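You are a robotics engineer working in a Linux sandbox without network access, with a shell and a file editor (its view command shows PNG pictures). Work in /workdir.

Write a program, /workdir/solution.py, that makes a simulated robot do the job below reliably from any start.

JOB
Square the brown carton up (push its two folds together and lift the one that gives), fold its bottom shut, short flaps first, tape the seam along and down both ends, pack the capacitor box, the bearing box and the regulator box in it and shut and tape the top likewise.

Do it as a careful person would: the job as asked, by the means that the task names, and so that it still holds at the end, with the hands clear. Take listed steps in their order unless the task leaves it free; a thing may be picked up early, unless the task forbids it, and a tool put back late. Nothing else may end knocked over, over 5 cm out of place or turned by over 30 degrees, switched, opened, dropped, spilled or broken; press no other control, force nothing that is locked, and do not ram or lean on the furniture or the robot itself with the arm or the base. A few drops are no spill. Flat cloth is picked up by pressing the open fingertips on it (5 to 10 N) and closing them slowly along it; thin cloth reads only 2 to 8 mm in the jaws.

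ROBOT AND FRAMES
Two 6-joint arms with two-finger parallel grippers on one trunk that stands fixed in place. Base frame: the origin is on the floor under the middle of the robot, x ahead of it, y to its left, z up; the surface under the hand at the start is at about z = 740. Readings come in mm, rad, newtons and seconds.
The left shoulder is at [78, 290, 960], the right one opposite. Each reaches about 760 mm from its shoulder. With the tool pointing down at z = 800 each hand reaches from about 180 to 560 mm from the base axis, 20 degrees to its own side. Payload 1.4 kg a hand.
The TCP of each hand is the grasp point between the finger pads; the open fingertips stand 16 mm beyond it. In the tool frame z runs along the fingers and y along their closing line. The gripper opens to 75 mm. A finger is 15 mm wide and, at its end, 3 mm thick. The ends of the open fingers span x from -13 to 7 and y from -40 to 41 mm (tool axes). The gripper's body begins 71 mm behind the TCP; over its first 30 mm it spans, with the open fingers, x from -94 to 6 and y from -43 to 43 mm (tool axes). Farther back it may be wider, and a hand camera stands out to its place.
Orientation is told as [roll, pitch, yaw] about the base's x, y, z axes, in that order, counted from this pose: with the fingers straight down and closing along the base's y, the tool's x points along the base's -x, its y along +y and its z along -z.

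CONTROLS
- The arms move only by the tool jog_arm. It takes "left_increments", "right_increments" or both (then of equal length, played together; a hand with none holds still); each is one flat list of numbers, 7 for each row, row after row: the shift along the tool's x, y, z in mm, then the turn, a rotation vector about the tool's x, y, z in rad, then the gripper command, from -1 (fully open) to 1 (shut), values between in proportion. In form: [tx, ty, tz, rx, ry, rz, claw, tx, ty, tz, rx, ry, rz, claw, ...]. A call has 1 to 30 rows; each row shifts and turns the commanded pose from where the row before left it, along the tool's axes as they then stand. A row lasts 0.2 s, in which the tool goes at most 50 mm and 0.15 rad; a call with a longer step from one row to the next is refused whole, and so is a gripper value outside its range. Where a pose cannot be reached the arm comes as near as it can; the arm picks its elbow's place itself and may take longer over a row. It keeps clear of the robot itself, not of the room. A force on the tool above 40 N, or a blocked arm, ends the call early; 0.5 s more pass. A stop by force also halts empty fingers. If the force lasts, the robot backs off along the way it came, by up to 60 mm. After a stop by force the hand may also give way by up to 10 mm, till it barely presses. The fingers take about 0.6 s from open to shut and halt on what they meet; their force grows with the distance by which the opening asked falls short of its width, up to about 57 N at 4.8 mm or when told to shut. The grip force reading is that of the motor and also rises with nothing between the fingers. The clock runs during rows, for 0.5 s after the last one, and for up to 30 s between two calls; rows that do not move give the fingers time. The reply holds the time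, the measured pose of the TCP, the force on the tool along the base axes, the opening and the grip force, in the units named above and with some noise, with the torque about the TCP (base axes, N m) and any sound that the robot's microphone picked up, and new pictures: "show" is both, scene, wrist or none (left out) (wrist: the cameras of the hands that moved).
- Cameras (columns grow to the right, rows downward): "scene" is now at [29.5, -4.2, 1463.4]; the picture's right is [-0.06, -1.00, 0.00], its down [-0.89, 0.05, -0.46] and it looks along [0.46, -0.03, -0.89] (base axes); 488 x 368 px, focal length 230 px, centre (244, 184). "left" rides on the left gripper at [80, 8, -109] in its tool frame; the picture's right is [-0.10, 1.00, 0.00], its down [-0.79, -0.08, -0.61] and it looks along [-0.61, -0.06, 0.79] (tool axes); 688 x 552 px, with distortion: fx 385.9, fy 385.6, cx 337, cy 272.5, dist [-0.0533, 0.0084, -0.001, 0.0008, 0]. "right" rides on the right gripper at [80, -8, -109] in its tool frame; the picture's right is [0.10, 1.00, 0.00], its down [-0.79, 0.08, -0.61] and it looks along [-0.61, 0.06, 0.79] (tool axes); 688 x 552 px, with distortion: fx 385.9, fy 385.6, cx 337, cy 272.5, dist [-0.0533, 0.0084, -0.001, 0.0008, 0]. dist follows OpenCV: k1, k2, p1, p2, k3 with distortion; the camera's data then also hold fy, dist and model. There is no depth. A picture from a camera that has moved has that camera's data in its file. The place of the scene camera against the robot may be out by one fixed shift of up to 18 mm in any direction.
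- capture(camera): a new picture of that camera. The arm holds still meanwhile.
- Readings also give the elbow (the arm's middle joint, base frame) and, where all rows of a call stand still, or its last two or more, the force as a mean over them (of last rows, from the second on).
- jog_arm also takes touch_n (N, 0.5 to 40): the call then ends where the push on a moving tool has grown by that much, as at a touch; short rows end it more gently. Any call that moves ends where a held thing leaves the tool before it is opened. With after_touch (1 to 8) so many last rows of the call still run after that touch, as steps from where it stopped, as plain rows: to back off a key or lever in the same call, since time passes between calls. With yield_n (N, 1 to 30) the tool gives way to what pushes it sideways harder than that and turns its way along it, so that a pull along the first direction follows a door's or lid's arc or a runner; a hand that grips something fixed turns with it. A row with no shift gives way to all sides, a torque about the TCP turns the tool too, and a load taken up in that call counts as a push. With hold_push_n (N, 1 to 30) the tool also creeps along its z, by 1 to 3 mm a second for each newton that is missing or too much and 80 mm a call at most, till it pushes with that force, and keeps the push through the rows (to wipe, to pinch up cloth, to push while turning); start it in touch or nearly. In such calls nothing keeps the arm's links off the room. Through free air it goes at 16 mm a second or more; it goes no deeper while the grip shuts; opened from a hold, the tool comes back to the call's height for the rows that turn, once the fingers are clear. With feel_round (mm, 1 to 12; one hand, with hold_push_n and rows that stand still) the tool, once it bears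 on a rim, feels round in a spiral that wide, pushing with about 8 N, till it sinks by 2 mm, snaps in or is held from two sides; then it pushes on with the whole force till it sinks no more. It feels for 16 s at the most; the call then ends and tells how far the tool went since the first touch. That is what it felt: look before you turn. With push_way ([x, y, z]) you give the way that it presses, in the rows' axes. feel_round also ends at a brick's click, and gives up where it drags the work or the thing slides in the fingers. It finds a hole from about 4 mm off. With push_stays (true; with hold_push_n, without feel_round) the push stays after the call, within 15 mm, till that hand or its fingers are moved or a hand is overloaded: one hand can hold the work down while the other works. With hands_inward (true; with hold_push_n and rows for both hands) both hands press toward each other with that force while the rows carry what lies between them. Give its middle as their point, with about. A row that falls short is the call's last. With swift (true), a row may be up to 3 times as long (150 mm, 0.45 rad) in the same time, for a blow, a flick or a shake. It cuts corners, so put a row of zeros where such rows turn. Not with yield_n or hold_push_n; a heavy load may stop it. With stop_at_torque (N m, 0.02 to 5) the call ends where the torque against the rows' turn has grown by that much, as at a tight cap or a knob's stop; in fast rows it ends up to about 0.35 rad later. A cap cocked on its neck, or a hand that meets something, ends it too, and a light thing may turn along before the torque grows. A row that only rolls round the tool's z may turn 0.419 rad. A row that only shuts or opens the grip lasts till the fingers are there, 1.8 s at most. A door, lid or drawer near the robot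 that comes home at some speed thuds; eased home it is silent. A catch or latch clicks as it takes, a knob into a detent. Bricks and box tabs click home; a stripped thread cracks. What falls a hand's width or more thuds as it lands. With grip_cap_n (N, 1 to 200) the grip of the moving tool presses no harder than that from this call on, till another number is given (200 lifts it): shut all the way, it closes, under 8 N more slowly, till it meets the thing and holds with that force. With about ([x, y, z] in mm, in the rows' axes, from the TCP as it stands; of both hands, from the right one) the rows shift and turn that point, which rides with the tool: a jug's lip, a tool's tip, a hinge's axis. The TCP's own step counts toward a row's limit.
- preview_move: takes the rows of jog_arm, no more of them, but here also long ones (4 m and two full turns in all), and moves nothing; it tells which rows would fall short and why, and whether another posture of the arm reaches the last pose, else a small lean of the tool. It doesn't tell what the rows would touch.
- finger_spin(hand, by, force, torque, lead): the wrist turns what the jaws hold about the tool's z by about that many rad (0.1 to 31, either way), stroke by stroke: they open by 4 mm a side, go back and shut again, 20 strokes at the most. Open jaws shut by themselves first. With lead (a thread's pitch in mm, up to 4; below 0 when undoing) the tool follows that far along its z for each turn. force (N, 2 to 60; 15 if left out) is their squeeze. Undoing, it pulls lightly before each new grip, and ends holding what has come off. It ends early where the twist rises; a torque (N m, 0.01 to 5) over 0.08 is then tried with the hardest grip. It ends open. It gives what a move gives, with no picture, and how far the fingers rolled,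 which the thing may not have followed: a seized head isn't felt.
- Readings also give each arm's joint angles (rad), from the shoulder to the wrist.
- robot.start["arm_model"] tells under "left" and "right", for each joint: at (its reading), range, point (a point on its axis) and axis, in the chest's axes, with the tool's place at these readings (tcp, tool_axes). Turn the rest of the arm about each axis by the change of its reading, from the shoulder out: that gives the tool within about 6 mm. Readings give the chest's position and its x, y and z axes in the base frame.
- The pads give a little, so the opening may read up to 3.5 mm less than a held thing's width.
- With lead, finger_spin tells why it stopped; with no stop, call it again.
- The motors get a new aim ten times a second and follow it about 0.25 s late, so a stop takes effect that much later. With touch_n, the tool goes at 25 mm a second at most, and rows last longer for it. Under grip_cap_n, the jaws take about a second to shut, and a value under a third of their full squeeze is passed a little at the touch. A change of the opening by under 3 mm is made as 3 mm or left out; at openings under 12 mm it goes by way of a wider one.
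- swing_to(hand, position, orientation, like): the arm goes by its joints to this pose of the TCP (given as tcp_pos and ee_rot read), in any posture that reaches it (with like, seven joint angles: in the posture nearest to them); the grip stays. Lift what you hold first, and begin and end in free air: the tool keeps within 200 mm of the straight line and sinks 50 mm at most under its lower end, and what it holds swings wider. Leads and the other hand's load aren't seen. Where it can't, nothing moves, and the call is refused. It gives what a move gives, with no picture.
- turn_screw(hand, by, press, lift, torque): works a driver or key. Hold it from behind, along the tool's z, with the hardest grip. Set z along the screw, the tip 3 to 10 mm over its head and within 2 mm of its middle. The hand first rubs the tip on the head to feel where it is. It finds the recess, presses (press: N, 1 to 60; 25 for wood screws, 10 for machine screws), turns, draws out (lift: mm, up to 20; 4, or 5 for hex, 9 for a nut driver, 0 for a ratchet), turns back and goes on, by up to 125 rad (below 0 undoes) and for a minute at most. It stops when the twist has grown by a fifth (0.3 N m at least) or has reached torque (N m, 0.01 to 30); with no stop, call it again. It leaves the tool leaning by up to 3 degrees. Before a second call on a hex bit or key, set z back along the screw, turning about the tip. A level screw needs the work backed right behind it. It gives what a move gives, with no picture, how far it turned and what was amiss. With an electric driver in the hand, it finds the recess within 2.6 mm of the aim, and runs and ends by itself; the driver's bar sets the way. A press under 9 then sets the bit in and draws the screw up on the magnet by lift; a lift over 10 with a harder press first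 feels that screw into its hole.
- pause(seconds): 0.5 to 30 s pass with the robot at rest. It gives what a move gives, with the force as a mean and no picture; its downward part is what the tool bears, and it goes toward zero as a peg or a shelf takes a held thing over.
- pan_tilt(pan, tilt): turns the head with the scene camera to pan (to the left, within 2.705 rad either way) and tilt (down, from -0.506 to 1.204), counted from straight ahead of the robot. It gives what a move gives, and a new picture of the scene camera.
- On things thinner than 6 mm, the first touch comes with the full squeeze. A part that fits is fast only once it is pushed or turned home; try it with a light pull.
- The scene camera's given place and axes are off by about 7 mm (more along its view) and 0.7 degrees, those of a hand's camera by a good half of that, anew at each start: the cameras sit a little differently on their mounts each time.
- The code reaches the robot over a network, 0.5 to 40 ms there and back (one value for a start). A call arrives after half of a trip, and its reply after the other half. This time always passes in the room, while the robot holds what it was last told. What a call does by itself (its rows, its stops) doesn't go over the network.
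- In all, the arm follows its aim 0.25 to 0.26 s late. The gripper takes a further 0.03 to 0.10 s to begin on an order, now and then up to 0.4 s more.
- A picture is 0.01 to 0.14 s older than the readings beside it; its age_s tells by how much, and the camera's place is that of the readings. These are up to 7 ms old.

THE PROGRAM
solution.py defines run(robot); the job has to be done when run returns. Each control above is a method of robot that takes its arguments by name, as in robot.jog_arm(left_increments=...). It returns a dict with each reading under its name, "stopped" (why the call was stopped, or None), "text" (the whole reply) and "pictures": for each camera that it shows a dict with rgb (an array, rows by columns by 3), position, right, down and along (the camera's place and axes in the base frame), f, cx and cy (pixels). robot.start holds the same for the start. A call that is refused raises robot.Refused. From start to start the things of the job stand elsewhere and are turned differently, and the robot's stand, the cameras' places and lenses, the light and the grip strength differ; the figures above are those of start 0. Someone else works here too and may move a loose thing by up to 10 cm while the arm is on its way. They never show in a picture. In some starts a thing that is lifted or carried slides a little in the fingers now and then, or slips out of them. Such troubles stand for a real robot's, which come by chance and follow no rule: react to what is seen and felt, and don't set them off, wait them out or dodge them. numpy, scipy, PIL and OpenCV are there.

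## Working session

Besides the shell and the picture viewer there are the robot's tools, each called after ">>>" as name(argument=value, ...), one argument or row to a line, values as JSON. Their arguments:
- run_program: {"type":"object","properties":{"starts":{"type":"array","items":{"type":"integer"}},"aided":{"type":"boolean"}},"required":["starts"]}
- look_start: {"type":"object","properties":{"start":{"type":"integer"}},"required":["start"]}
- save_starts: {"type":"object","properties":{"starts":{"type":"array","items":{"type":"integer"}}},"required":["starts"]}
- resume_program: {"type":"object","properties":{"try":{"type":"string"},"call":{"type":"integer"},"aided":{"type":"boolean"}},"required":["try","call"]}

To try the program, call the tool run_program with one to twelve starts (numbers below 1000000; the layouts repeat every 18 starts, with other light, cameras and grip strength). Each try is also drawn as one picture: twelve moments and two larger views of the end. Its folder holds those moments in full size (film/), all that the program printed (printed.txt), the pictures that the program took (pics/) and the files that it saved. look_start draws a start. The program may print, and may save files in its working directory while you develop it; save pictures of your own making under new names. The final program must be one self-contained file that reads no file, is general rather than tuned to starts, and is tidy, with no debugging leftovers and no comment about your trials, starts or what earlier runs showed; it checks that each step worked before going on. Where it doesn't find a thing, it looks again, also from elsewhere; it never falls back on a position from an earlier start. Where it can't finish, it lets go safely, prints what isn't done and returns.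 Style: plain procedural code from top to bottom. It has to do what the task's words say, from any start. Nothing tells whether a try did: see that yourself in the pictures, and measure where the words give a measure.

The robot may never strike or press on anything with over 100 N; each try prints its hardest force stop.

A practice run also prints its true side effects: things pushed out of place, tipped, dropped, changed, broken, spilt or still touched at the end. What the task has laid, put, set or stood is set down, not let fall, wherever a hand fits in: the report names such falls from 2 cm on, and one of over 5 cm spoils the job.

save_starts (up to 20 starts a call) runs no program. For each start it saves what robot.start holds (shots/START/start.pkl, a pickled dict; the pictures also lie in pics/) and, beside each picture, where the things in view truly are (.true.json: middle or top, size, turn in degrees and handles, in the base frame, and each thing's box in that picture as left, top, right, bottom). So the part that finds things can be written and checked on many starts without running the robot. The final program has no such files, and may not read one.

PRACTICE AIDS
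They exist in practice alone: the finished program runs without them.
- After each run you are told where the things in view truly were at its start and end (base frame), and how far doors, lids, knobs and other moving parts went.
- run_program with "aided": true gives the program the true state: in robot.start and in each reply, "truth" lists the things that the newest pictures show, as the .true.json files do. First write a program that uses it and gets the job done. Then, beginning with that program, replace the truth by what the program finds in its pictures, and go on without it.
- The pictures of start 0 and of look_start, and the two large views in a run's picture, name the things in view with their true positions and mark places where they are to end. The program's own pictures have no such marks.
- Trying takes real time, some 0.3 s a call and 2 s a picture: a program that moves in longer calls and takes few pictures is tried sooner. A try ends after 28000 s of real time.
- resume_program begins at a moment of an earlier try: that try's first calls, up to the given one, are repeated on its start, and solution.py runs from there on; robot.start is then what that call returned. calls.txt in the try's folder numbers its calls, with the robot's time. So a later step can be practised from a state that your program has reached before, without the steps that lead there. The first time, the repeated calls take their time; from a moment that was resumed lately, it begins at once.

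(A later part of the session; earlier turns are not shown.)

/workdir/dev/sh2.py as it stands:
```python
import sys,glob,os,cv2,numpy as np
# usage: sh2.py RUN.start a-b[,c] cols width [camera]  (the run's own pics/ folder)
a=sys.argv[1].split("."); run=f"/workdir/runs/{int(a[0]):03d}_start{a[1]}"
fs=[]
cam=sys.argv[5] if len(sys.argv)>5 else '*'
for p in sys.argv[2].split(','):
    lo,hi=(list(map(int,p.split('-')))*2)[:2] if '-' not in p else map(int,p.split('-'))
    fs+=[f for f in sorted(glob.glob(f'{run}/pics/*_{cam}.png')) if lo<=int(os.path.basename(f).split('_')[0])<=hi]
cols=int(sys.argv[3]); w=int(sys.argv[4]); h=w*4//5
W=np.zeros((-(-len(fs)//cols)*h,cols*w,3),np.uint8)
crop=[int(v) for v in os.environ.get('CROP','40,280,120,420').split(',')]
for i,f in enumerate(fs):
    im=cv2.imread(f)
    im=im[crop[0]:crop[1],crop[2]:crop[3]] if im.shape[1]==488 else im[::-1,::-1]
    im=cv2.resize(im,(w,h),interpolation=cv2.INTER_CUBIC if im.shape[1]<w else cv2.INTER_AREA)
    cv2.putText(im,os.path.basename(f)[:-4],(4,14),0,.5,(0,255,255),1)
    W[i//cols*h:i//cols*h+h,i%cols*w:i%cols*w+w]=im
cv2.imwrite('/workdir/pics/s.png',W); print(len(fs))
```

View /workdir/runs/167_start293/film.png

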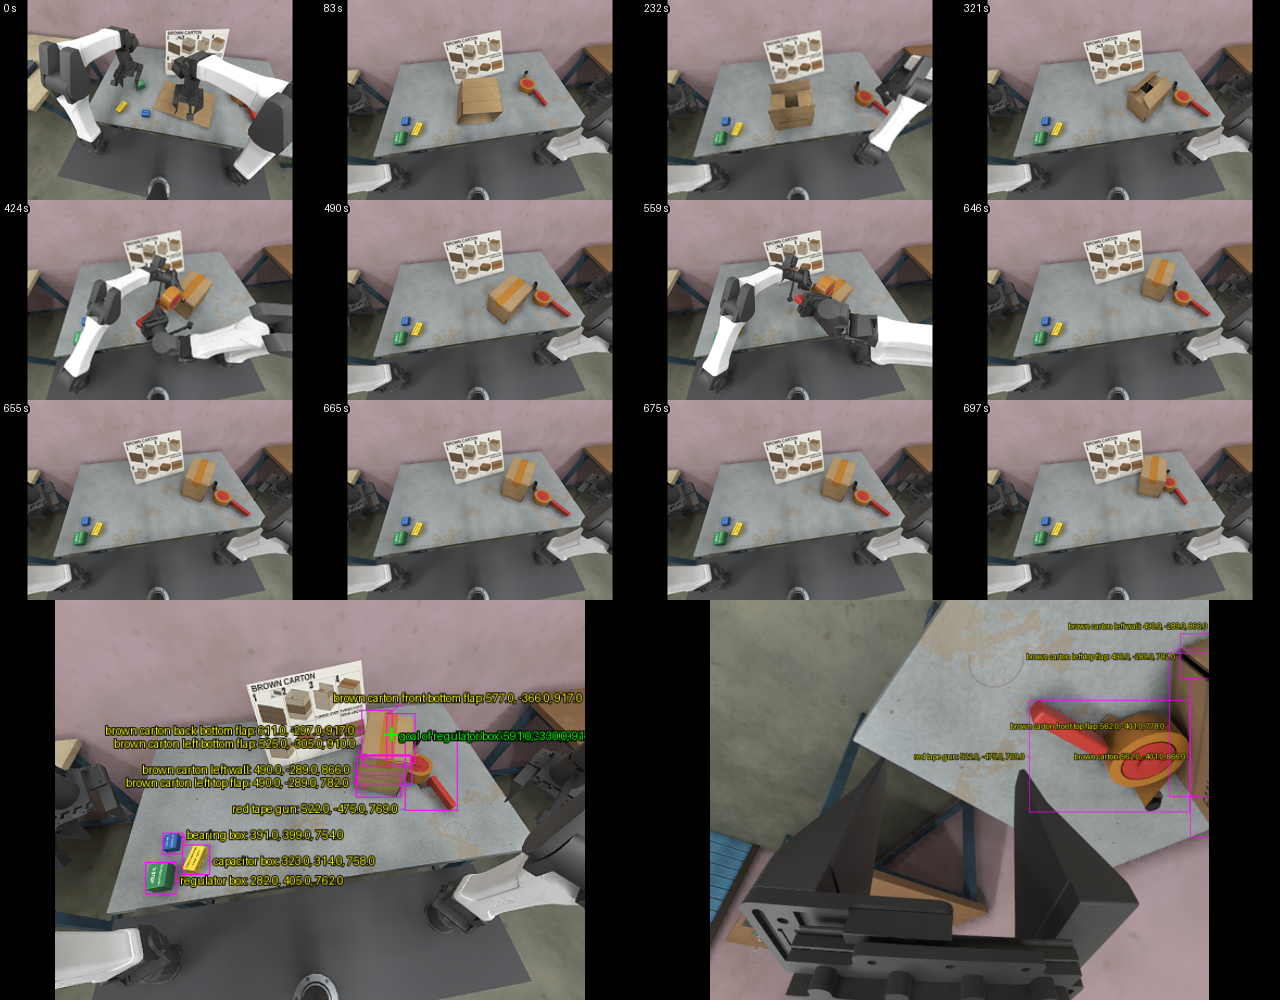

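```bash
cd /workdir && CROP=70,250,180,405 python3 dev/sh2.py 167.293 260-349,374-457 4 380 && sed -n 1404,1830p solution.py
```

```text
17
def return_gun():
    bring_gun(state["gun home"])


# ---------------------------------------------------------------- taping

def seam_top():
    return state["carton"]["at"] + (rim_height() + BOARD / 2 - TABLE) * Z


def roller_at():
    """Where the readings put the roller: along the seam, across it and above it."""
    (tip, R), (grasp, Q) = pose_of("right"), state["gun in hand"]
    return turn(-state["carton"]["yaw"] * Z) @ (tip + R @ Q.T @ (ROLLER - grasp) - seam_top())


def roll(*stations):
    """Runs the roller through stations: place along the seam, height over it, lean, and the push both ways.

    The roller is steered back onto the last station in those directions in which it does not bear on the carton.
    """
    along, (place, height, _, push, press) = carton_axes()[0], stations[-1]
    goal, free = vec(place, 0, height), vec(0, 0.5, not press) if push or press else np.ones(3)
    frame, heard = turn(state["carton"]["yaw"] * Z), ""
    for way in (stations, stations[-1:], stations[-1:]):
        aims = [gun_aim(seam_top() + frame @ (state["steering"] + (place, 0, height)), along, lean,
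                        push * along - press * Z) for place, height, lean, push, press in way]
        heard += move({"right": aims}, step=10)
        error = free * (goal - roller_at())
        state["steering"] = np.clip(state["steering"] + 0.7 * error, -35, 35)
        if abs(error).max() < 5:
            break
    return heard


def long_flap_shape(side, angle):
    along, across = carton_axes()
    board = prism(itertools.product((-LENGTH / 2, LENGTH / 2), (-BOARD / 2, BOARD / 2)), 0, FLAP)
    return "card", long_hinge(side) + board @ vec(along, across, blend(Z, -side * across, angle))


def seam_offset():
    """Where the left camera sees the seam. Gaping long flaps stand out against the dark gap between the short ones."""
    view = look("left")
    middle = seam_top() + vec(*itertools.product(np.linspace(-60, 60, 15), repeat=2)) @ carton_axes()
    angle = CREASED if np.sum(sample(view, likeness(view, "shade"), middle)) > 0.04 * len(middle) else 90.0
    state["carton"]["flaps"].update(near=angle, far=angle)
    gap = seam_top() + vec(*itertools.product((FLAP - LENGTH / 2, LENGTH / 2 - FLAP), (-70, 70))) @ carton_axes()
    shape = known_carton() + [("shade", gap), long_flap_shape(1, angle), long_flap_shape(-1, angle)]
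    return offset_in(view, "left", "carton", shape, 40)


def flap_stands(view, side):
    """A long flap that a finger has missed fills the space above the top beside the left hand."""
    beside = vec(*itertools.product(range(60, 101, 4), range(0, 37, 4))) @ vec(side * carton_axes()[1], Z)
    filled = sample(view, np.maximum(likeness(view, "card"), likeness(view, "shade")), pose_of("left")[0] + beside)
    return np.sum(filled) > 0.6 * len(beside)


def press_flaps():
    """Comes down astride both long flaps with the open left hand and holds them shut."""
    carton, (along, across) = state["carton"], carton_axes()
    spot = seam_top() - 40 * along
    R = above("left", (spot, axes(along - Z, -along)), 90)[1]
    move({"left": route("left", (spot - 90 * along + 105 * Z, R)) + [(spot - 35 * along + 95 * Z, R)]}, opening=75)
    confirm_carton()
    shift, twist = seam_offset()
    spot += shift - shift @ along * along + (state["seam correction"] - 2) * across
    R = turn(turn_between(np.eye(3), twist) @ along * along) @ R
    move({"left": [(spot + 84 * Z, R)]}, step=20)
    settle("left", (spot + 84 * Z, R))

    # The jaws close as the flaps go down, so that the fingertips need not slide on them.
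    for height, force, opening in ((44, 1, 75), (38, 2.5, 62), (30, 4, 52), (18, 7, 45), (0, 18, 42)):
        move({"left": [loaded("left", (spot + height * Z, R), force * (0.1 * along - Z))]}, step=12, opening=opening)
    spot -= carton["at"]
    carton.update(carton_in(look("scene"), flaps=SHUT) or {})

    # After a miss, the next try keeps more to that side.
    view, tip = look("left"), pose_of("left")[0]
    near, far = (int(flap_stands(view, side)) for side in (-1, 1))
    state["seam correction"] = 7 * (far - near)
    off = abs(vec(across, Z) @ (tip - carton["at"] - spot)).max()
    require(near + far == 0 and off < 15, "the long flaps did not shut")


def sight_gun():
    """Measures how the gun sits in the fingers."""
    view, (tip, R) = look("scene"), pose_of("right")
    G = R @ state["gun in hand"][1].T
    seated, slid = ((grasp, *displacement(view, gun_shape(view, tip - G @ grasp, G), tip))
                    for grasp in (GUN_GRASP[0], GUN_GRASP[0] - 70 * X))
    grasp, shift, twist, share = slid if slid[3] > seated[3] + 0.04 else seated
    G = twist @ G
    state["gun in hand"] = grasp - G.T @ shift, G.T @ R
    require(share > 0.18 and not gun_has_slid(), "the tape gun does not sit in the hand as it was taken")


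def gun_has_slid():
    return "gun in hand" in state and (GUN_GRASP[0] - state["gun in hand"][0]) @ X > 40


def sight_roller():
    """Measures where the roller is on the half-taped seam, and moves the carton's place to match."""
    view, carton, (tip, R), (grasp, Q) = look("scene"), state["carton"], pose_of("right"), state["gun in hand"]
    top = seam_top()[2]
    strip = prism(itertools.product((-60, LENGTH / 2 + BOARD), (-24, 24)), top, top)

    def shape(numbers):
        x, y, yaw = numbers[:3]
        G = turn(numbers[5:]) @ R @ Q.T
        return (carton_shape(carton, (x, y, yaw, carton["skew"])) + [("tape", strip @ turn(yaw * Z).T + (x, y, 0))]
                + gun_shape(view, vec(*numbers[3:5], top + 12) - G @ ROLLER, G))

    guess = vec(*carton["at"][:2], carton["yaw"], *(tip + R @ Q.T @ (ROLLER - grasp))[:2], 0, 0, 0)
    numbers = fit(view, shape, guess, (7, 7, 0.04, 7, 7, 0.06, 0.06, 0.06), 0.0005)[0]
    seen = vec(*numbers[3:5] - numbers[:2], 0) @ turn(numbers[2] * Z)
    carton["at"] = carton["at"] + np.clip(roller_at() - seen, -20, 20)[:2] @ carton_axes()


def feel_far_wall():
    """Corrects the carton's place by the roller that bears on its far end wall."""
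    error = roller_at()[0] - 121
    require(abs(error) < 30, "the far end wall was missed")
    state["carton"]["at"] = state["carton"]["at"] + error * carton_axes()[0]


def start_tape():
    """Sticks the tape low on the far end wall and rolls it up and onto the seam."""
    (along, _), top = carton_axes(), seam_top()
    move({"right": [gun_waiting(top[2] - TABLE), gun_aim(top + 160 * along + 5 * Z, along, -8)]})
    sight_gun()
    state["steering"] = np.zeros(3)
    roll((155, -58, -10, 0, 0))
    first = roll((135, -58, -10, 0, 0), (120, -58, -10, -3.5, 0))
    feel_far_wall()
    first += roll((121, -58, -10, -6, 0), (121, -50, -10, -6, 0), (121, -40, -10, -6, 0))
    feel_far_wall()
    heard = roll((121, -30, -9, -6, 0), (121, -20, -7, -6, 0), (121, -18, -6, -2, 0))

    # The roller climbs in small steps till it slips in over the corner, and then dabs its way over the flaps' ends.
    for height in range(-12, 31, 6):
        heard += roll((117 - height / 3, height, -4, -1.8, 0))
        if roller_at()[0] < 100:
            break
    require(roller_at()[0] < 100, "a long flap stands up")
    require("rip" in first + heard, "the tape did not take")
    level = roller_at()[2]
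    for place in (99, 86):
        heard += roll((place, level + 2, -3, 0, 0), (place, level - 3, -3, 0, 6))
    level = roller_at()[2]
    heard += roll((70, level, -1, -1, 7))
    require(roller_at()[0] < 95, "the roller caught on the carton's edge")
    heard += roll((50, level, 0, -1, 8), (35, level, 0, -1, 10))
    state["carton"]["flaps"].update(SHUT)
    return heard


def hold_down(place, offset):
    """Sets the shut left fingers on the carton, at a place along the seam and an offset beyond it."""
    along, across = carton_axes()
    hold = (seam_top() + place * along + offset * across,
            axes(blend(blend(along, -across, 47), -Z, 25), -Z) @ turn(rad(-70) * Z))
    now = pose_of("left")
    move({"left": [now, shifted(now, 30 * Z - 20 * along)]})
    move({"left": route("left", shifted(hold, 25 * Z))}, opening=0)
    move({"left": [hold, loaded("left", hold, -13 * Z)]}, step=15)


def finish_tape():
    """Rolls on along the seam, leans the blade clear, feels for the near edge and rolls down the wall."""
    level, heard = roller_at()[2] + 3, ""
    for place, lean, pull in ((0, 4, -1), (-30, 9, -1), (-52, 14, -0.5), (-58, 28, 0), (-63, 41, 0), (-68, 54, 0)):
        heard += roll((place, level, lean, pull, 7))
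    sight_roller()

    # The gun veers away from the robot at the wall. After a run that left a gap, the allowance for that is varied.
    state["carton"]["at"] = state["carton"]["at"] - (5, 13, -3)[state["faulty runs"] % 3] * carton_axes()[1]
    start, _, level = roller_at()
    for place in np.arange(start - 8, -170, -8):
        heard += roll((place, level, 54, 0, 7))
        if roller_at()[2] < level - 11:
            break
    wall = roller_at()[0] + 3
    require(-175 < wall < -95, "the near end wall was missed")
    heard += roll((wall - 2, level - 16, 57, 0, 0), (wall - 2, level - 29, 60, 0, 0))
    hold_down(-40, 12)
    for depth, push in ((29, 3), (31, 7), (44, 7)):
        heard += roll((roller_at()[0] + 2, level - depth, 60, push, 0))
    roll((roller_at()[0] + 2, level - 58, 60, 7, 0))
    return heard


def cut_tape():
    """Tips the blade against the wall."""
    wall, _, height = roller_at()
    cut = any("snap" in roll((wall, height - (60 - lean) / 3, lean, 4, 0)) for lean in (44, 36, 28, 20, 12))
    roll((wall - 35, -45, 25, 0, 0), (wall - 35, 50, 25, 0, 0))
    return cut


def tape_shown():
    """The share of the seam and of the near end's upper part on which the head camera sees tape."""
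    view, (along, across), top = look("scene"), carton_axes(), seam_top()
    line = vec(*[top + place * along for place in range(-100, 101, 20)],
               *[top - (LENGTH / 2 + BOARD) * along - depth * Z for depth in (15, 30)])
    tape, card = (sample(view, view["hsv"][..., 1], line - offset * across) for offset in (0, 50))
    return np.mean(tape - card > 0.1)


def withdraw_gun():
    (along, _), top = carton_axes(), seam_top()
    if roller_at()[1] > -100:
        over = gun_aim(top + max(roller_at()[0], 0) * along + 60 * Z, along, 10)
        move({"right": [over, gun_waiting(top[2] + 60 - TABLE)]})
    move({"right": [gun_waiting()]})
    restore_aim("right")


def tape_seam():
    """Holds the long flaps shut and runs the tape up the far end, along the seam and down the near end."""
    look_at_carton()
    if not carton_near(TAPE_SITE, 10):
        step_aside("left")
        rest_gun()
        slide_carton(TAPE_SITE)
    if gun_has_slid():
        rest_gun()
    take_gun()
    press_flaps()
    heard = start_tape()
    hold_down(-65, 55)
    heard += finish_tape()
    cut = cut_tape()
    withdraw_gun()
    now = pose_of("left")
    move({"left": [now, shifted(now, 50 * Z - 30 * carton_axes()[0])]})
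    step_aside("left")
    look_at_carton()
    taped = tape_shown() == 1 and cut and "snap" not in heard
    state["faulty runs"] = 0 if taped else state["faulty runs"] + 1
    require(taped, "the tape does not run from end to end")


# ---------------------------------------------------------------- turning over and packing

def lay_on_side():
    """Lifts the carton between two fingertips off its middle, so that it swings its opening toward the robot."""
    carton = state["carton"]
    look_at_carton()
    if tape_shown() > 0.5:
        lead_carton([(carton["at"] + reach * carton_axes()[1] + height * Z, carton["yaw"])
                     for reach, height in ((-40, 111), (-40, 190), (-5, 190), (0, 125))], 10, rad(14))
        look_at_carton()
        require(tape_shown() < 0.5, "the carton did not turn over")
    carton.update(stance="lying", floor=True, flaps=dict.fromkeys(SHUT, 0.0))


def in_carton(aside, height, lengthwise=4):
    """The left hand in the open carton, with its fingers closing across it and its wrist leaning off the flaps."""
    along, across = carton_axes()
    tip = state["carton"]["at"] + lengthwise * along + aside * across + (2 * BOARD + height) * Z
    return leaned_into_reach("left", (tip, axes((lengthwise + 8) * along + max(aside, 0) * across - 180 * Z, -along)))


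def enter_carton(level):
    over = in_carton(0, level + 200)
    move({"left": route("left", above("left", shifted(over, -175 * carton_axes()[0]), 5), over)})
    confirm_carton()
    move({"left": [in_carton(0, level + 165)]})
    state["carton"]["at"] = state["carton"]["at"] + carton_offset("left", 250 * Z)[0] * (1, 1, 0)
    move({"left": [in_carton(0, level + 130), in_carton(0, level + 90)]}, step=20)


def leave_carton():
    move({"left": [in_carton(0, height) for height in (75, 130, 215)]}, step=25)
    step_aside("left")


def lower_hand(aside, level, lengthwise):
    """Lowers the left fingertips to a level over the carton's floor, and tells whether they got there."""
    start = in_carton(aside, level + 48, lengthwise)
    move({"left": [shifted(state["aim"]["left"], (start[0] - state["aim"]["left"][0]) * Z), start]}, step=20)
    settle("left", start)
    move({"left": [shifted(state["aim"]["left"], -50 * Z)]}, step=9)
    return pose_of("left")[0][2] < start[0][2] - 32


def push_to_wall(side, beside, lengthwise):
    """Goes down beside a box and opens the fingers, so that it slides up to its wall. They come up again open."""
    require(abs(beside) < 45 and any(lower_hand(beside + shift, 6, lengthwise) for shift in (-5, -12, 2, -19, 9)),
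            "the fingers find no way down between the boxes")
    for opening, aside in ((20, -8), (38, 0), (56, 3)):
        move({"left": [in_carton(side * aside, 8, lengthwise)]}, step=4, opening=opening)
    move({"left": [in_carton(0, 70)]}, step=20, opening=50)


def make_room(width):
    """Pushes the packed boxes to their walls till so wide a strip of the floor is free. Returns its middle."""
    enter_carton(15)
    for name in 2 * state["packed"][::-1] + [None]:
        move({"left": [in_carton(0, 70)]}, step=20, opening=0)
        outlines, edges = sight_packed(state["packed"]), {-1: WIDTH / 2}
        edges.update({PACKING_SIDE[box]: min(PACKING_SIDE[box] * corners[:, 1]) for box, corners in outlines.items()})
        if sum(edges.values()) > width or not name:
            break

        # The fingers widen to one side, so they bear on the box's middle when their tips are off it.
        side, lengthwise = PACKING_SIDE[name], np.clip(outlines[name][:, 0].mean() - 15, -8, 12)
        push_to_wall(side, side * (edges[side] - min(14, sum(edges.values()) / 2)), lengthwise)
    leave_carton()
    return state["carton"]["at"] + (edges[1] - edges[-1]) / 2 * carton_axes()[1]


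def pack_box(name):
    """Sets a box down on the carton's floor: toward the far or the near wall, or between the others."""
    look_at_carton()
    clear_work_place(10)
    if not carton_near(PACKING_SITE, 45):
        slide_carton(PACKING_SITE)
    carton, side = state["carton"], PACKING_SIDE[name]
    place = make_room(100 if side else 64) if state["packed"] else carton["at"] + 15 * side * carton_axes()[1]
    look_at_carton()
    take_box(name)
    level = state["box in hand"][2][2]
    enter_carton(level)
    aside = np.clip((place - carton["at"]) @ carton_axes()[1], -20, 20)
    require(any(lower_hand(aside + shift, level, 6) for shift in (0, 6, -6, 12, -12)),
            f"the {name} finds no room in the carton")
    release_box(18 if side else 9)
    move({"left": [shifted(state["aim"]["left"], 40 * Z), in_carton(0, 90)]}, step=15)
    sight_packed([name])
    state["packed"].append(name)
    leave_carton()


# ---------------------------------------------------------------- the job

def shutting(side):
    return [(f"fold the short flaps of the {side}", fold_short_flaps),
            (f"take the tape gun for the {side}", take_gun),
            (f"fold the far long flap of the {side}", crease_long_flap, "far"),
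            (f"fold the near long flap of the {side}", crease_long_flap, "near"),
            (f"tape the {side}", tape_seam),
            (f"lay the tape gun down after the {side}", rest_gun),
            (f"slide the carton back after the {side}", slide_carton, TURNING_SITE)]


STEPS = [("find the things", survey),
         ("clear the work place", clear_work_place),
         ("square the carton up", square_up),
         ("stand the carton bottom up", stand_up, "inverted", WORK_PLACE - 110 * Y, -np.pi / 2),
         *shutting("bottom"),
         ("lay the carton on its side", lay_on_side),
         ("stand the carton upright", stand_up, "upright", WORK_PLACE, PACK_YAW),
         *((f"pack the {name}", pack_box, name) for name in PACKING_SIDE),
         *shutting("top"),
         ("put the tape gun back", return_gun)]


def let_go():
    """Takes the load off the arms and draws them clear. A box is set down; the tape gun stays in the hand."""
    for hand, thing in (("right", "gun in hand"), ("left", "box in hand")):
        if gap_of(hand) < 1 or thing not in state:
            state.pop(thing, None)
            state["holding"].discard(hand)
    if "right" in state["holding"]:
        move({"right": [carrying_gun(shifted(pose_of("right"), height * Z)) for height in (0, 50)]})
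        withdraw_gun()
    free = {hand: pose_of(hand) for hand in ("right", "left") if hand not in state["holding"]}
    move(together(free))
    for hand, pose in free.items():
        grip(hand, min(75, gap_of(hand) + 12), grip_cap_n=200)
        back = shifted(pose, -30 * pose[1][:, 2])
        move({hand: [clear_above(hand, back if clearance(hand_spheres(hand, back, 75), *TRUNK) > 30 else pose, 50)]})
        grip(hand, 75)
        step_aside(hand)
    if "left" in state["holding"]:
        move({"left": [clear_above("left", pose_of("left"), 50)]})
        stock_box()
        step_aside("left")


def attempt(step, *arguments):
    """Tries a step up to seven times, and lets go before each new try."""
    for left in reversed(range(7)):
        try:
            return step(*arguments)
        except RuntimeError:
            if not left:
                raise
            if step is not let_go:
                attempt(let_go)


def begin(robot):
    state.clear()
    state.update(robot=robot, reading={name: value for name, value in robot.start.items() if name != "pictures"})
    state.update(aim={hand: pose_of(hand) for hand in SIDE}, opening=dict.fromkeys(SIDE, 75.0))
    state.update(holding=set(), astray=set(), head=None, mounts={}, white={}, clutter=False)
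    state.update({"packed": [], "maybe fallen": set(), "seam correction": 0, "push correction": 0, "faulty runs": 0})
    state["bare table"] = vec(*itertools.product(range(280, 570, 10), range(-620, 330, 10), [TABLE]))
    state["carton"] = dict(stance="lying", yaw=-np.pi / 2, skew=rad(2), floor=False, flaps=dict.fromkeys(SHUT, 0.0))


def give_up():
    """Leaves the hands empty and clear, and the tape gun where it was found."""
    try:
        attempt(let_go)
        if "right" in state["holding"]:
            attempt(rest_gun)
        if "gun home" in state:
            attempt(return_gun)
    except RuntimeError as trouble:
        print(f"Not everything could be put away: {trouble}.")


def run(robot):
    begin(robot)
    for done, (_, step, *arguments) in enumerate(STEPS):
        try:
            attempt(step, *arguments)
        except RuntimeError as trouble:
            print(f"Stopped because {trouble}. Not done: {'; '.join(name for name, *_ in STEPS[done:])}.")
            give_up()
            return
    print("The carton is packed, shut and taped.")
```

View /workdir/pics/s.png

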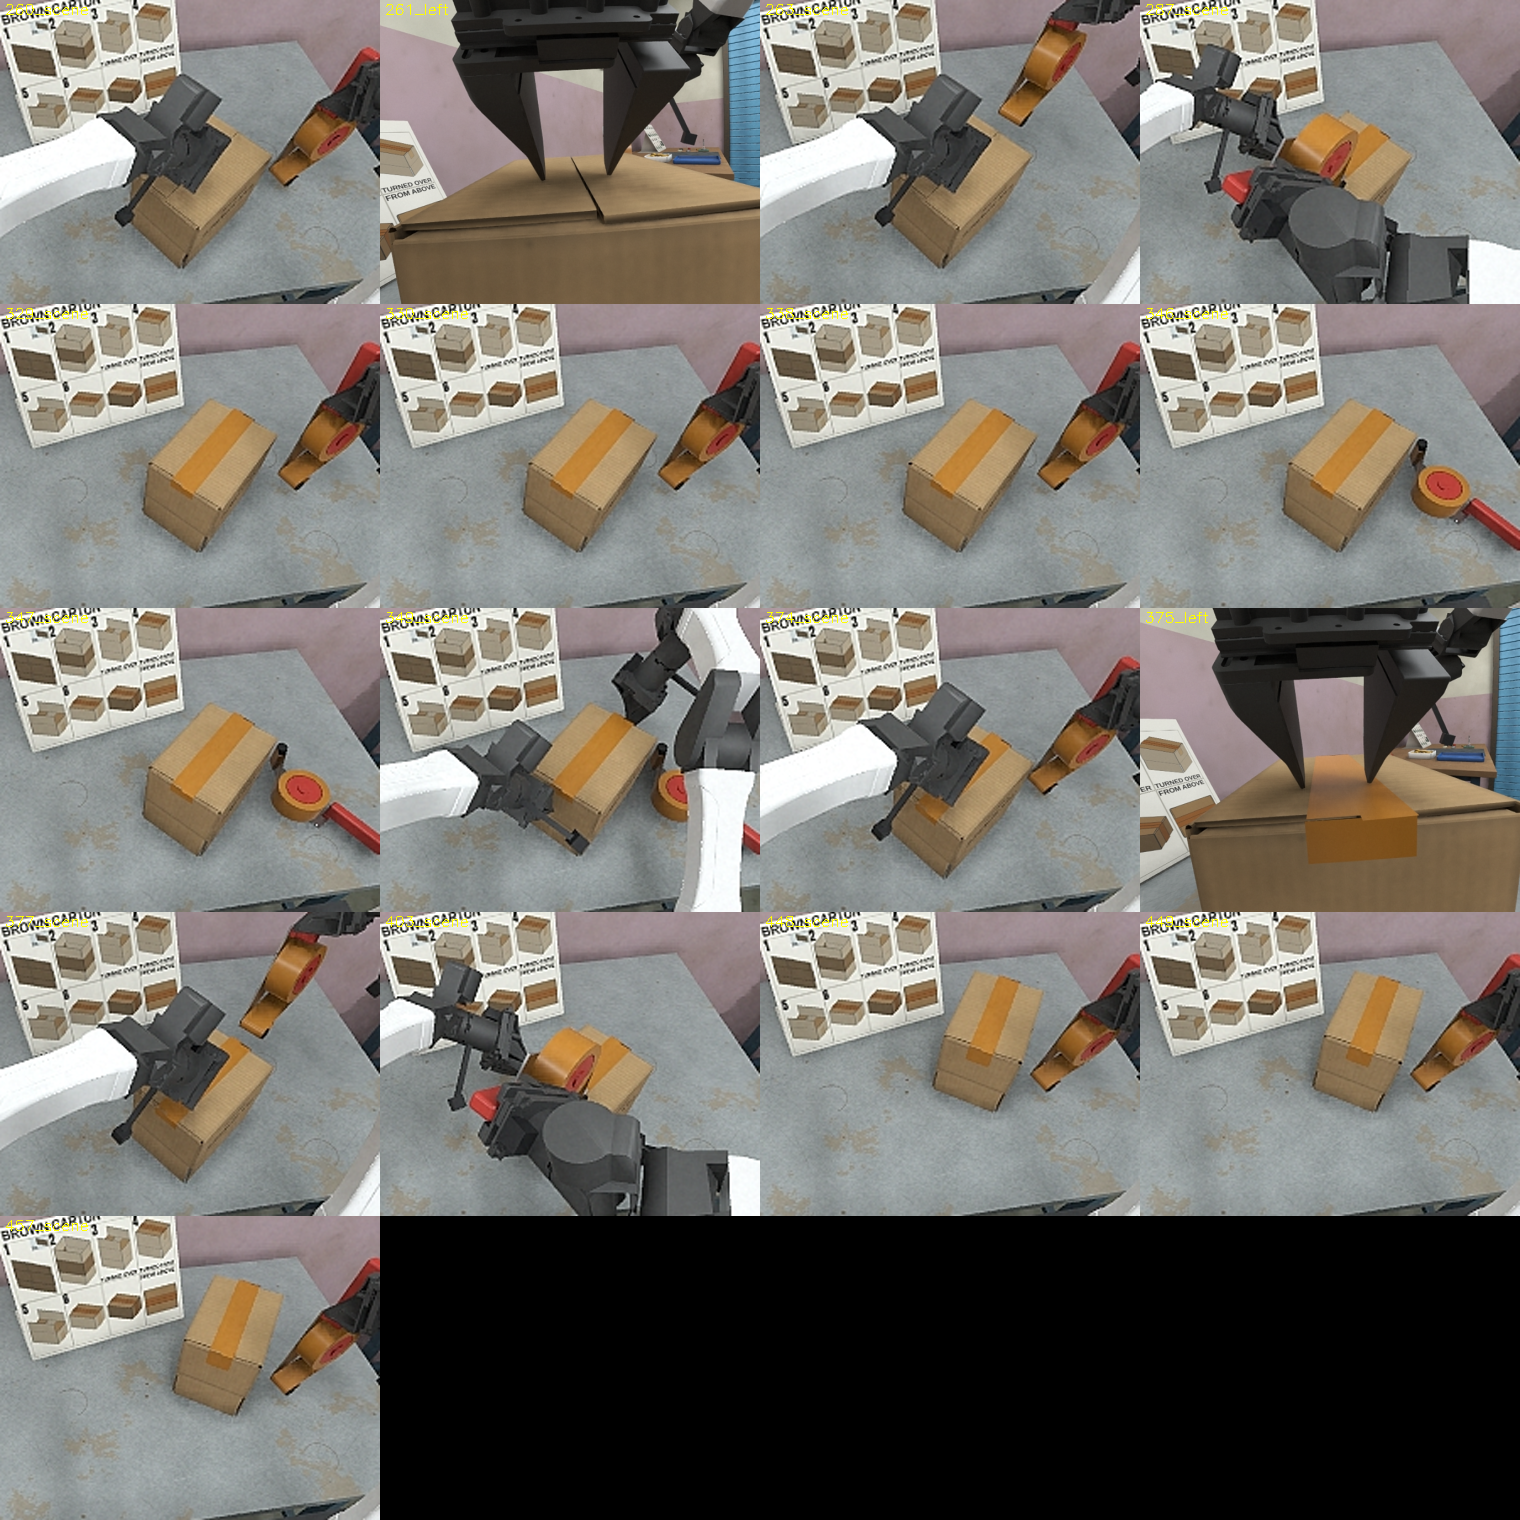

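```bash
cd /workdir; ls dev src; cat src/mkfinal; sed -n 258,299p runs/167_start293/calls.txt | awk '{printf "%s:%s ", $1,$2}'; echo; sed -n 371,417p runs/167_start293/calls.txt | awk '{printf "%s:%s ", $1,$2}'; head -3 runs/167_start293/calls.txt
```

```text
dev:
a2.py
a3.py
b.py
bar.py
coll.py
confirm.py
drop.py
dry.py
e1.py
e10.py
e11.py
e12.py
e13.py
e14.py
e15.py
e16.py
e17.py
e18.py
e19.py
e2.py
e20.py
e21.py
e22.py
e23.py
e24.py
e25.py
e3.py
e4.py
e5.py
e6.py
e7.py
e8.py
e9.py
edges.py
events.py
final_125.py
final_131.py
final_133.py
final_136.py
final_139.py
final_153.py
final_158.py
final_160.py
final_164.py
g.py
gunchoice.py
gunpath.py
gunpath2.py
gunpath3.py
inspect_ends.py
kin.py
lib.py
lib0.py
miss.py
mk
offpack.py
onend.py
probe.py
r206.py
s1.py
s2.py
s3.py
sh2.py
sheet.py
src_072
src_073
src_077
src_086
src_092
src_095
src_110
src_118
src_119
src_124
src_131
src_133
src_136
src_139
src_153
src_158
src_160
src_164
st.py
steps.py
t1.py
tails.py
tails2.py
turned.py
util.py
verify.py
verify2.py

src:
a_base.py
b_look.py
c_job.py
d_run.py
devwrap.py
dry.py
fl
ft.py
mk
mkfinal
rel
rl
sub
tr
util.py
vt.py
#!/bin/bash
cd /workdir/src
cat a_base.py b_look.py c_job.py d_run.py | grep -v '^ *note(' | sed 's/except RuntimeError as trouble:  # noted/except RuntimeError:/' > ../solution.py
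python3 -m pyflakes ../solution.py 2>/dev/null; python3 -c "import ast;ast.parse(open('/workdir/solution.py').read())"; grep -n "note(\|truth\|DEV" ../solution.py; wc ../solution.py
258:402.0 259:403.3 260:404.1 261:404.8 262:405.6 263:406.3 264:407.1 265:407.8 266:408.6 267:410.2 268:410.9 269:412.3 270:413.2 271:415.6 272:416.5 273:417.3 274:418.0 275:419.6 276:420.3 277:421.0 278:422.2 279:422.9 280:423.7 281:424.8 282:425.6 283:426.3 284:428.9 285:429.8 286:430.6 287:431.9 288:432.7 289:434.0 290:434.7 291:438.5 292:439.7 293:440.5 294:443.2 295:444.8 296:446.3 297:450.3 298:450.3 299:450.6 
371:559.0 372:560.2 373:561.0 374:561.7 375:562.5 376:563.2 377:564.0 378:564.7 379:566.3 380:567.0 381:568.4 382:569.3 383:571.9 384:572.8 385:573.5 386:574.3 387:575.8 388:576.7 389:577.4 390:578.6 391:579.3 392:580.1 393:581.2 394:582.2 395:583.1 396:585.8 397:586.6 398:587.3 399:588.7 400:589.4 401:590.2 402:591.5 403:592.3 404:593.0 405:594.4 406:595.1 407:596.4 408:601.2 409:602.1 410:602.9 411:605.2 412:606.7 413:608.0 414:611.9 415:612.0 416:612.2 417:613.4 1 3.4 s jog_arm
2 4.7 s pan_tilt
3 4.7 s capture
```

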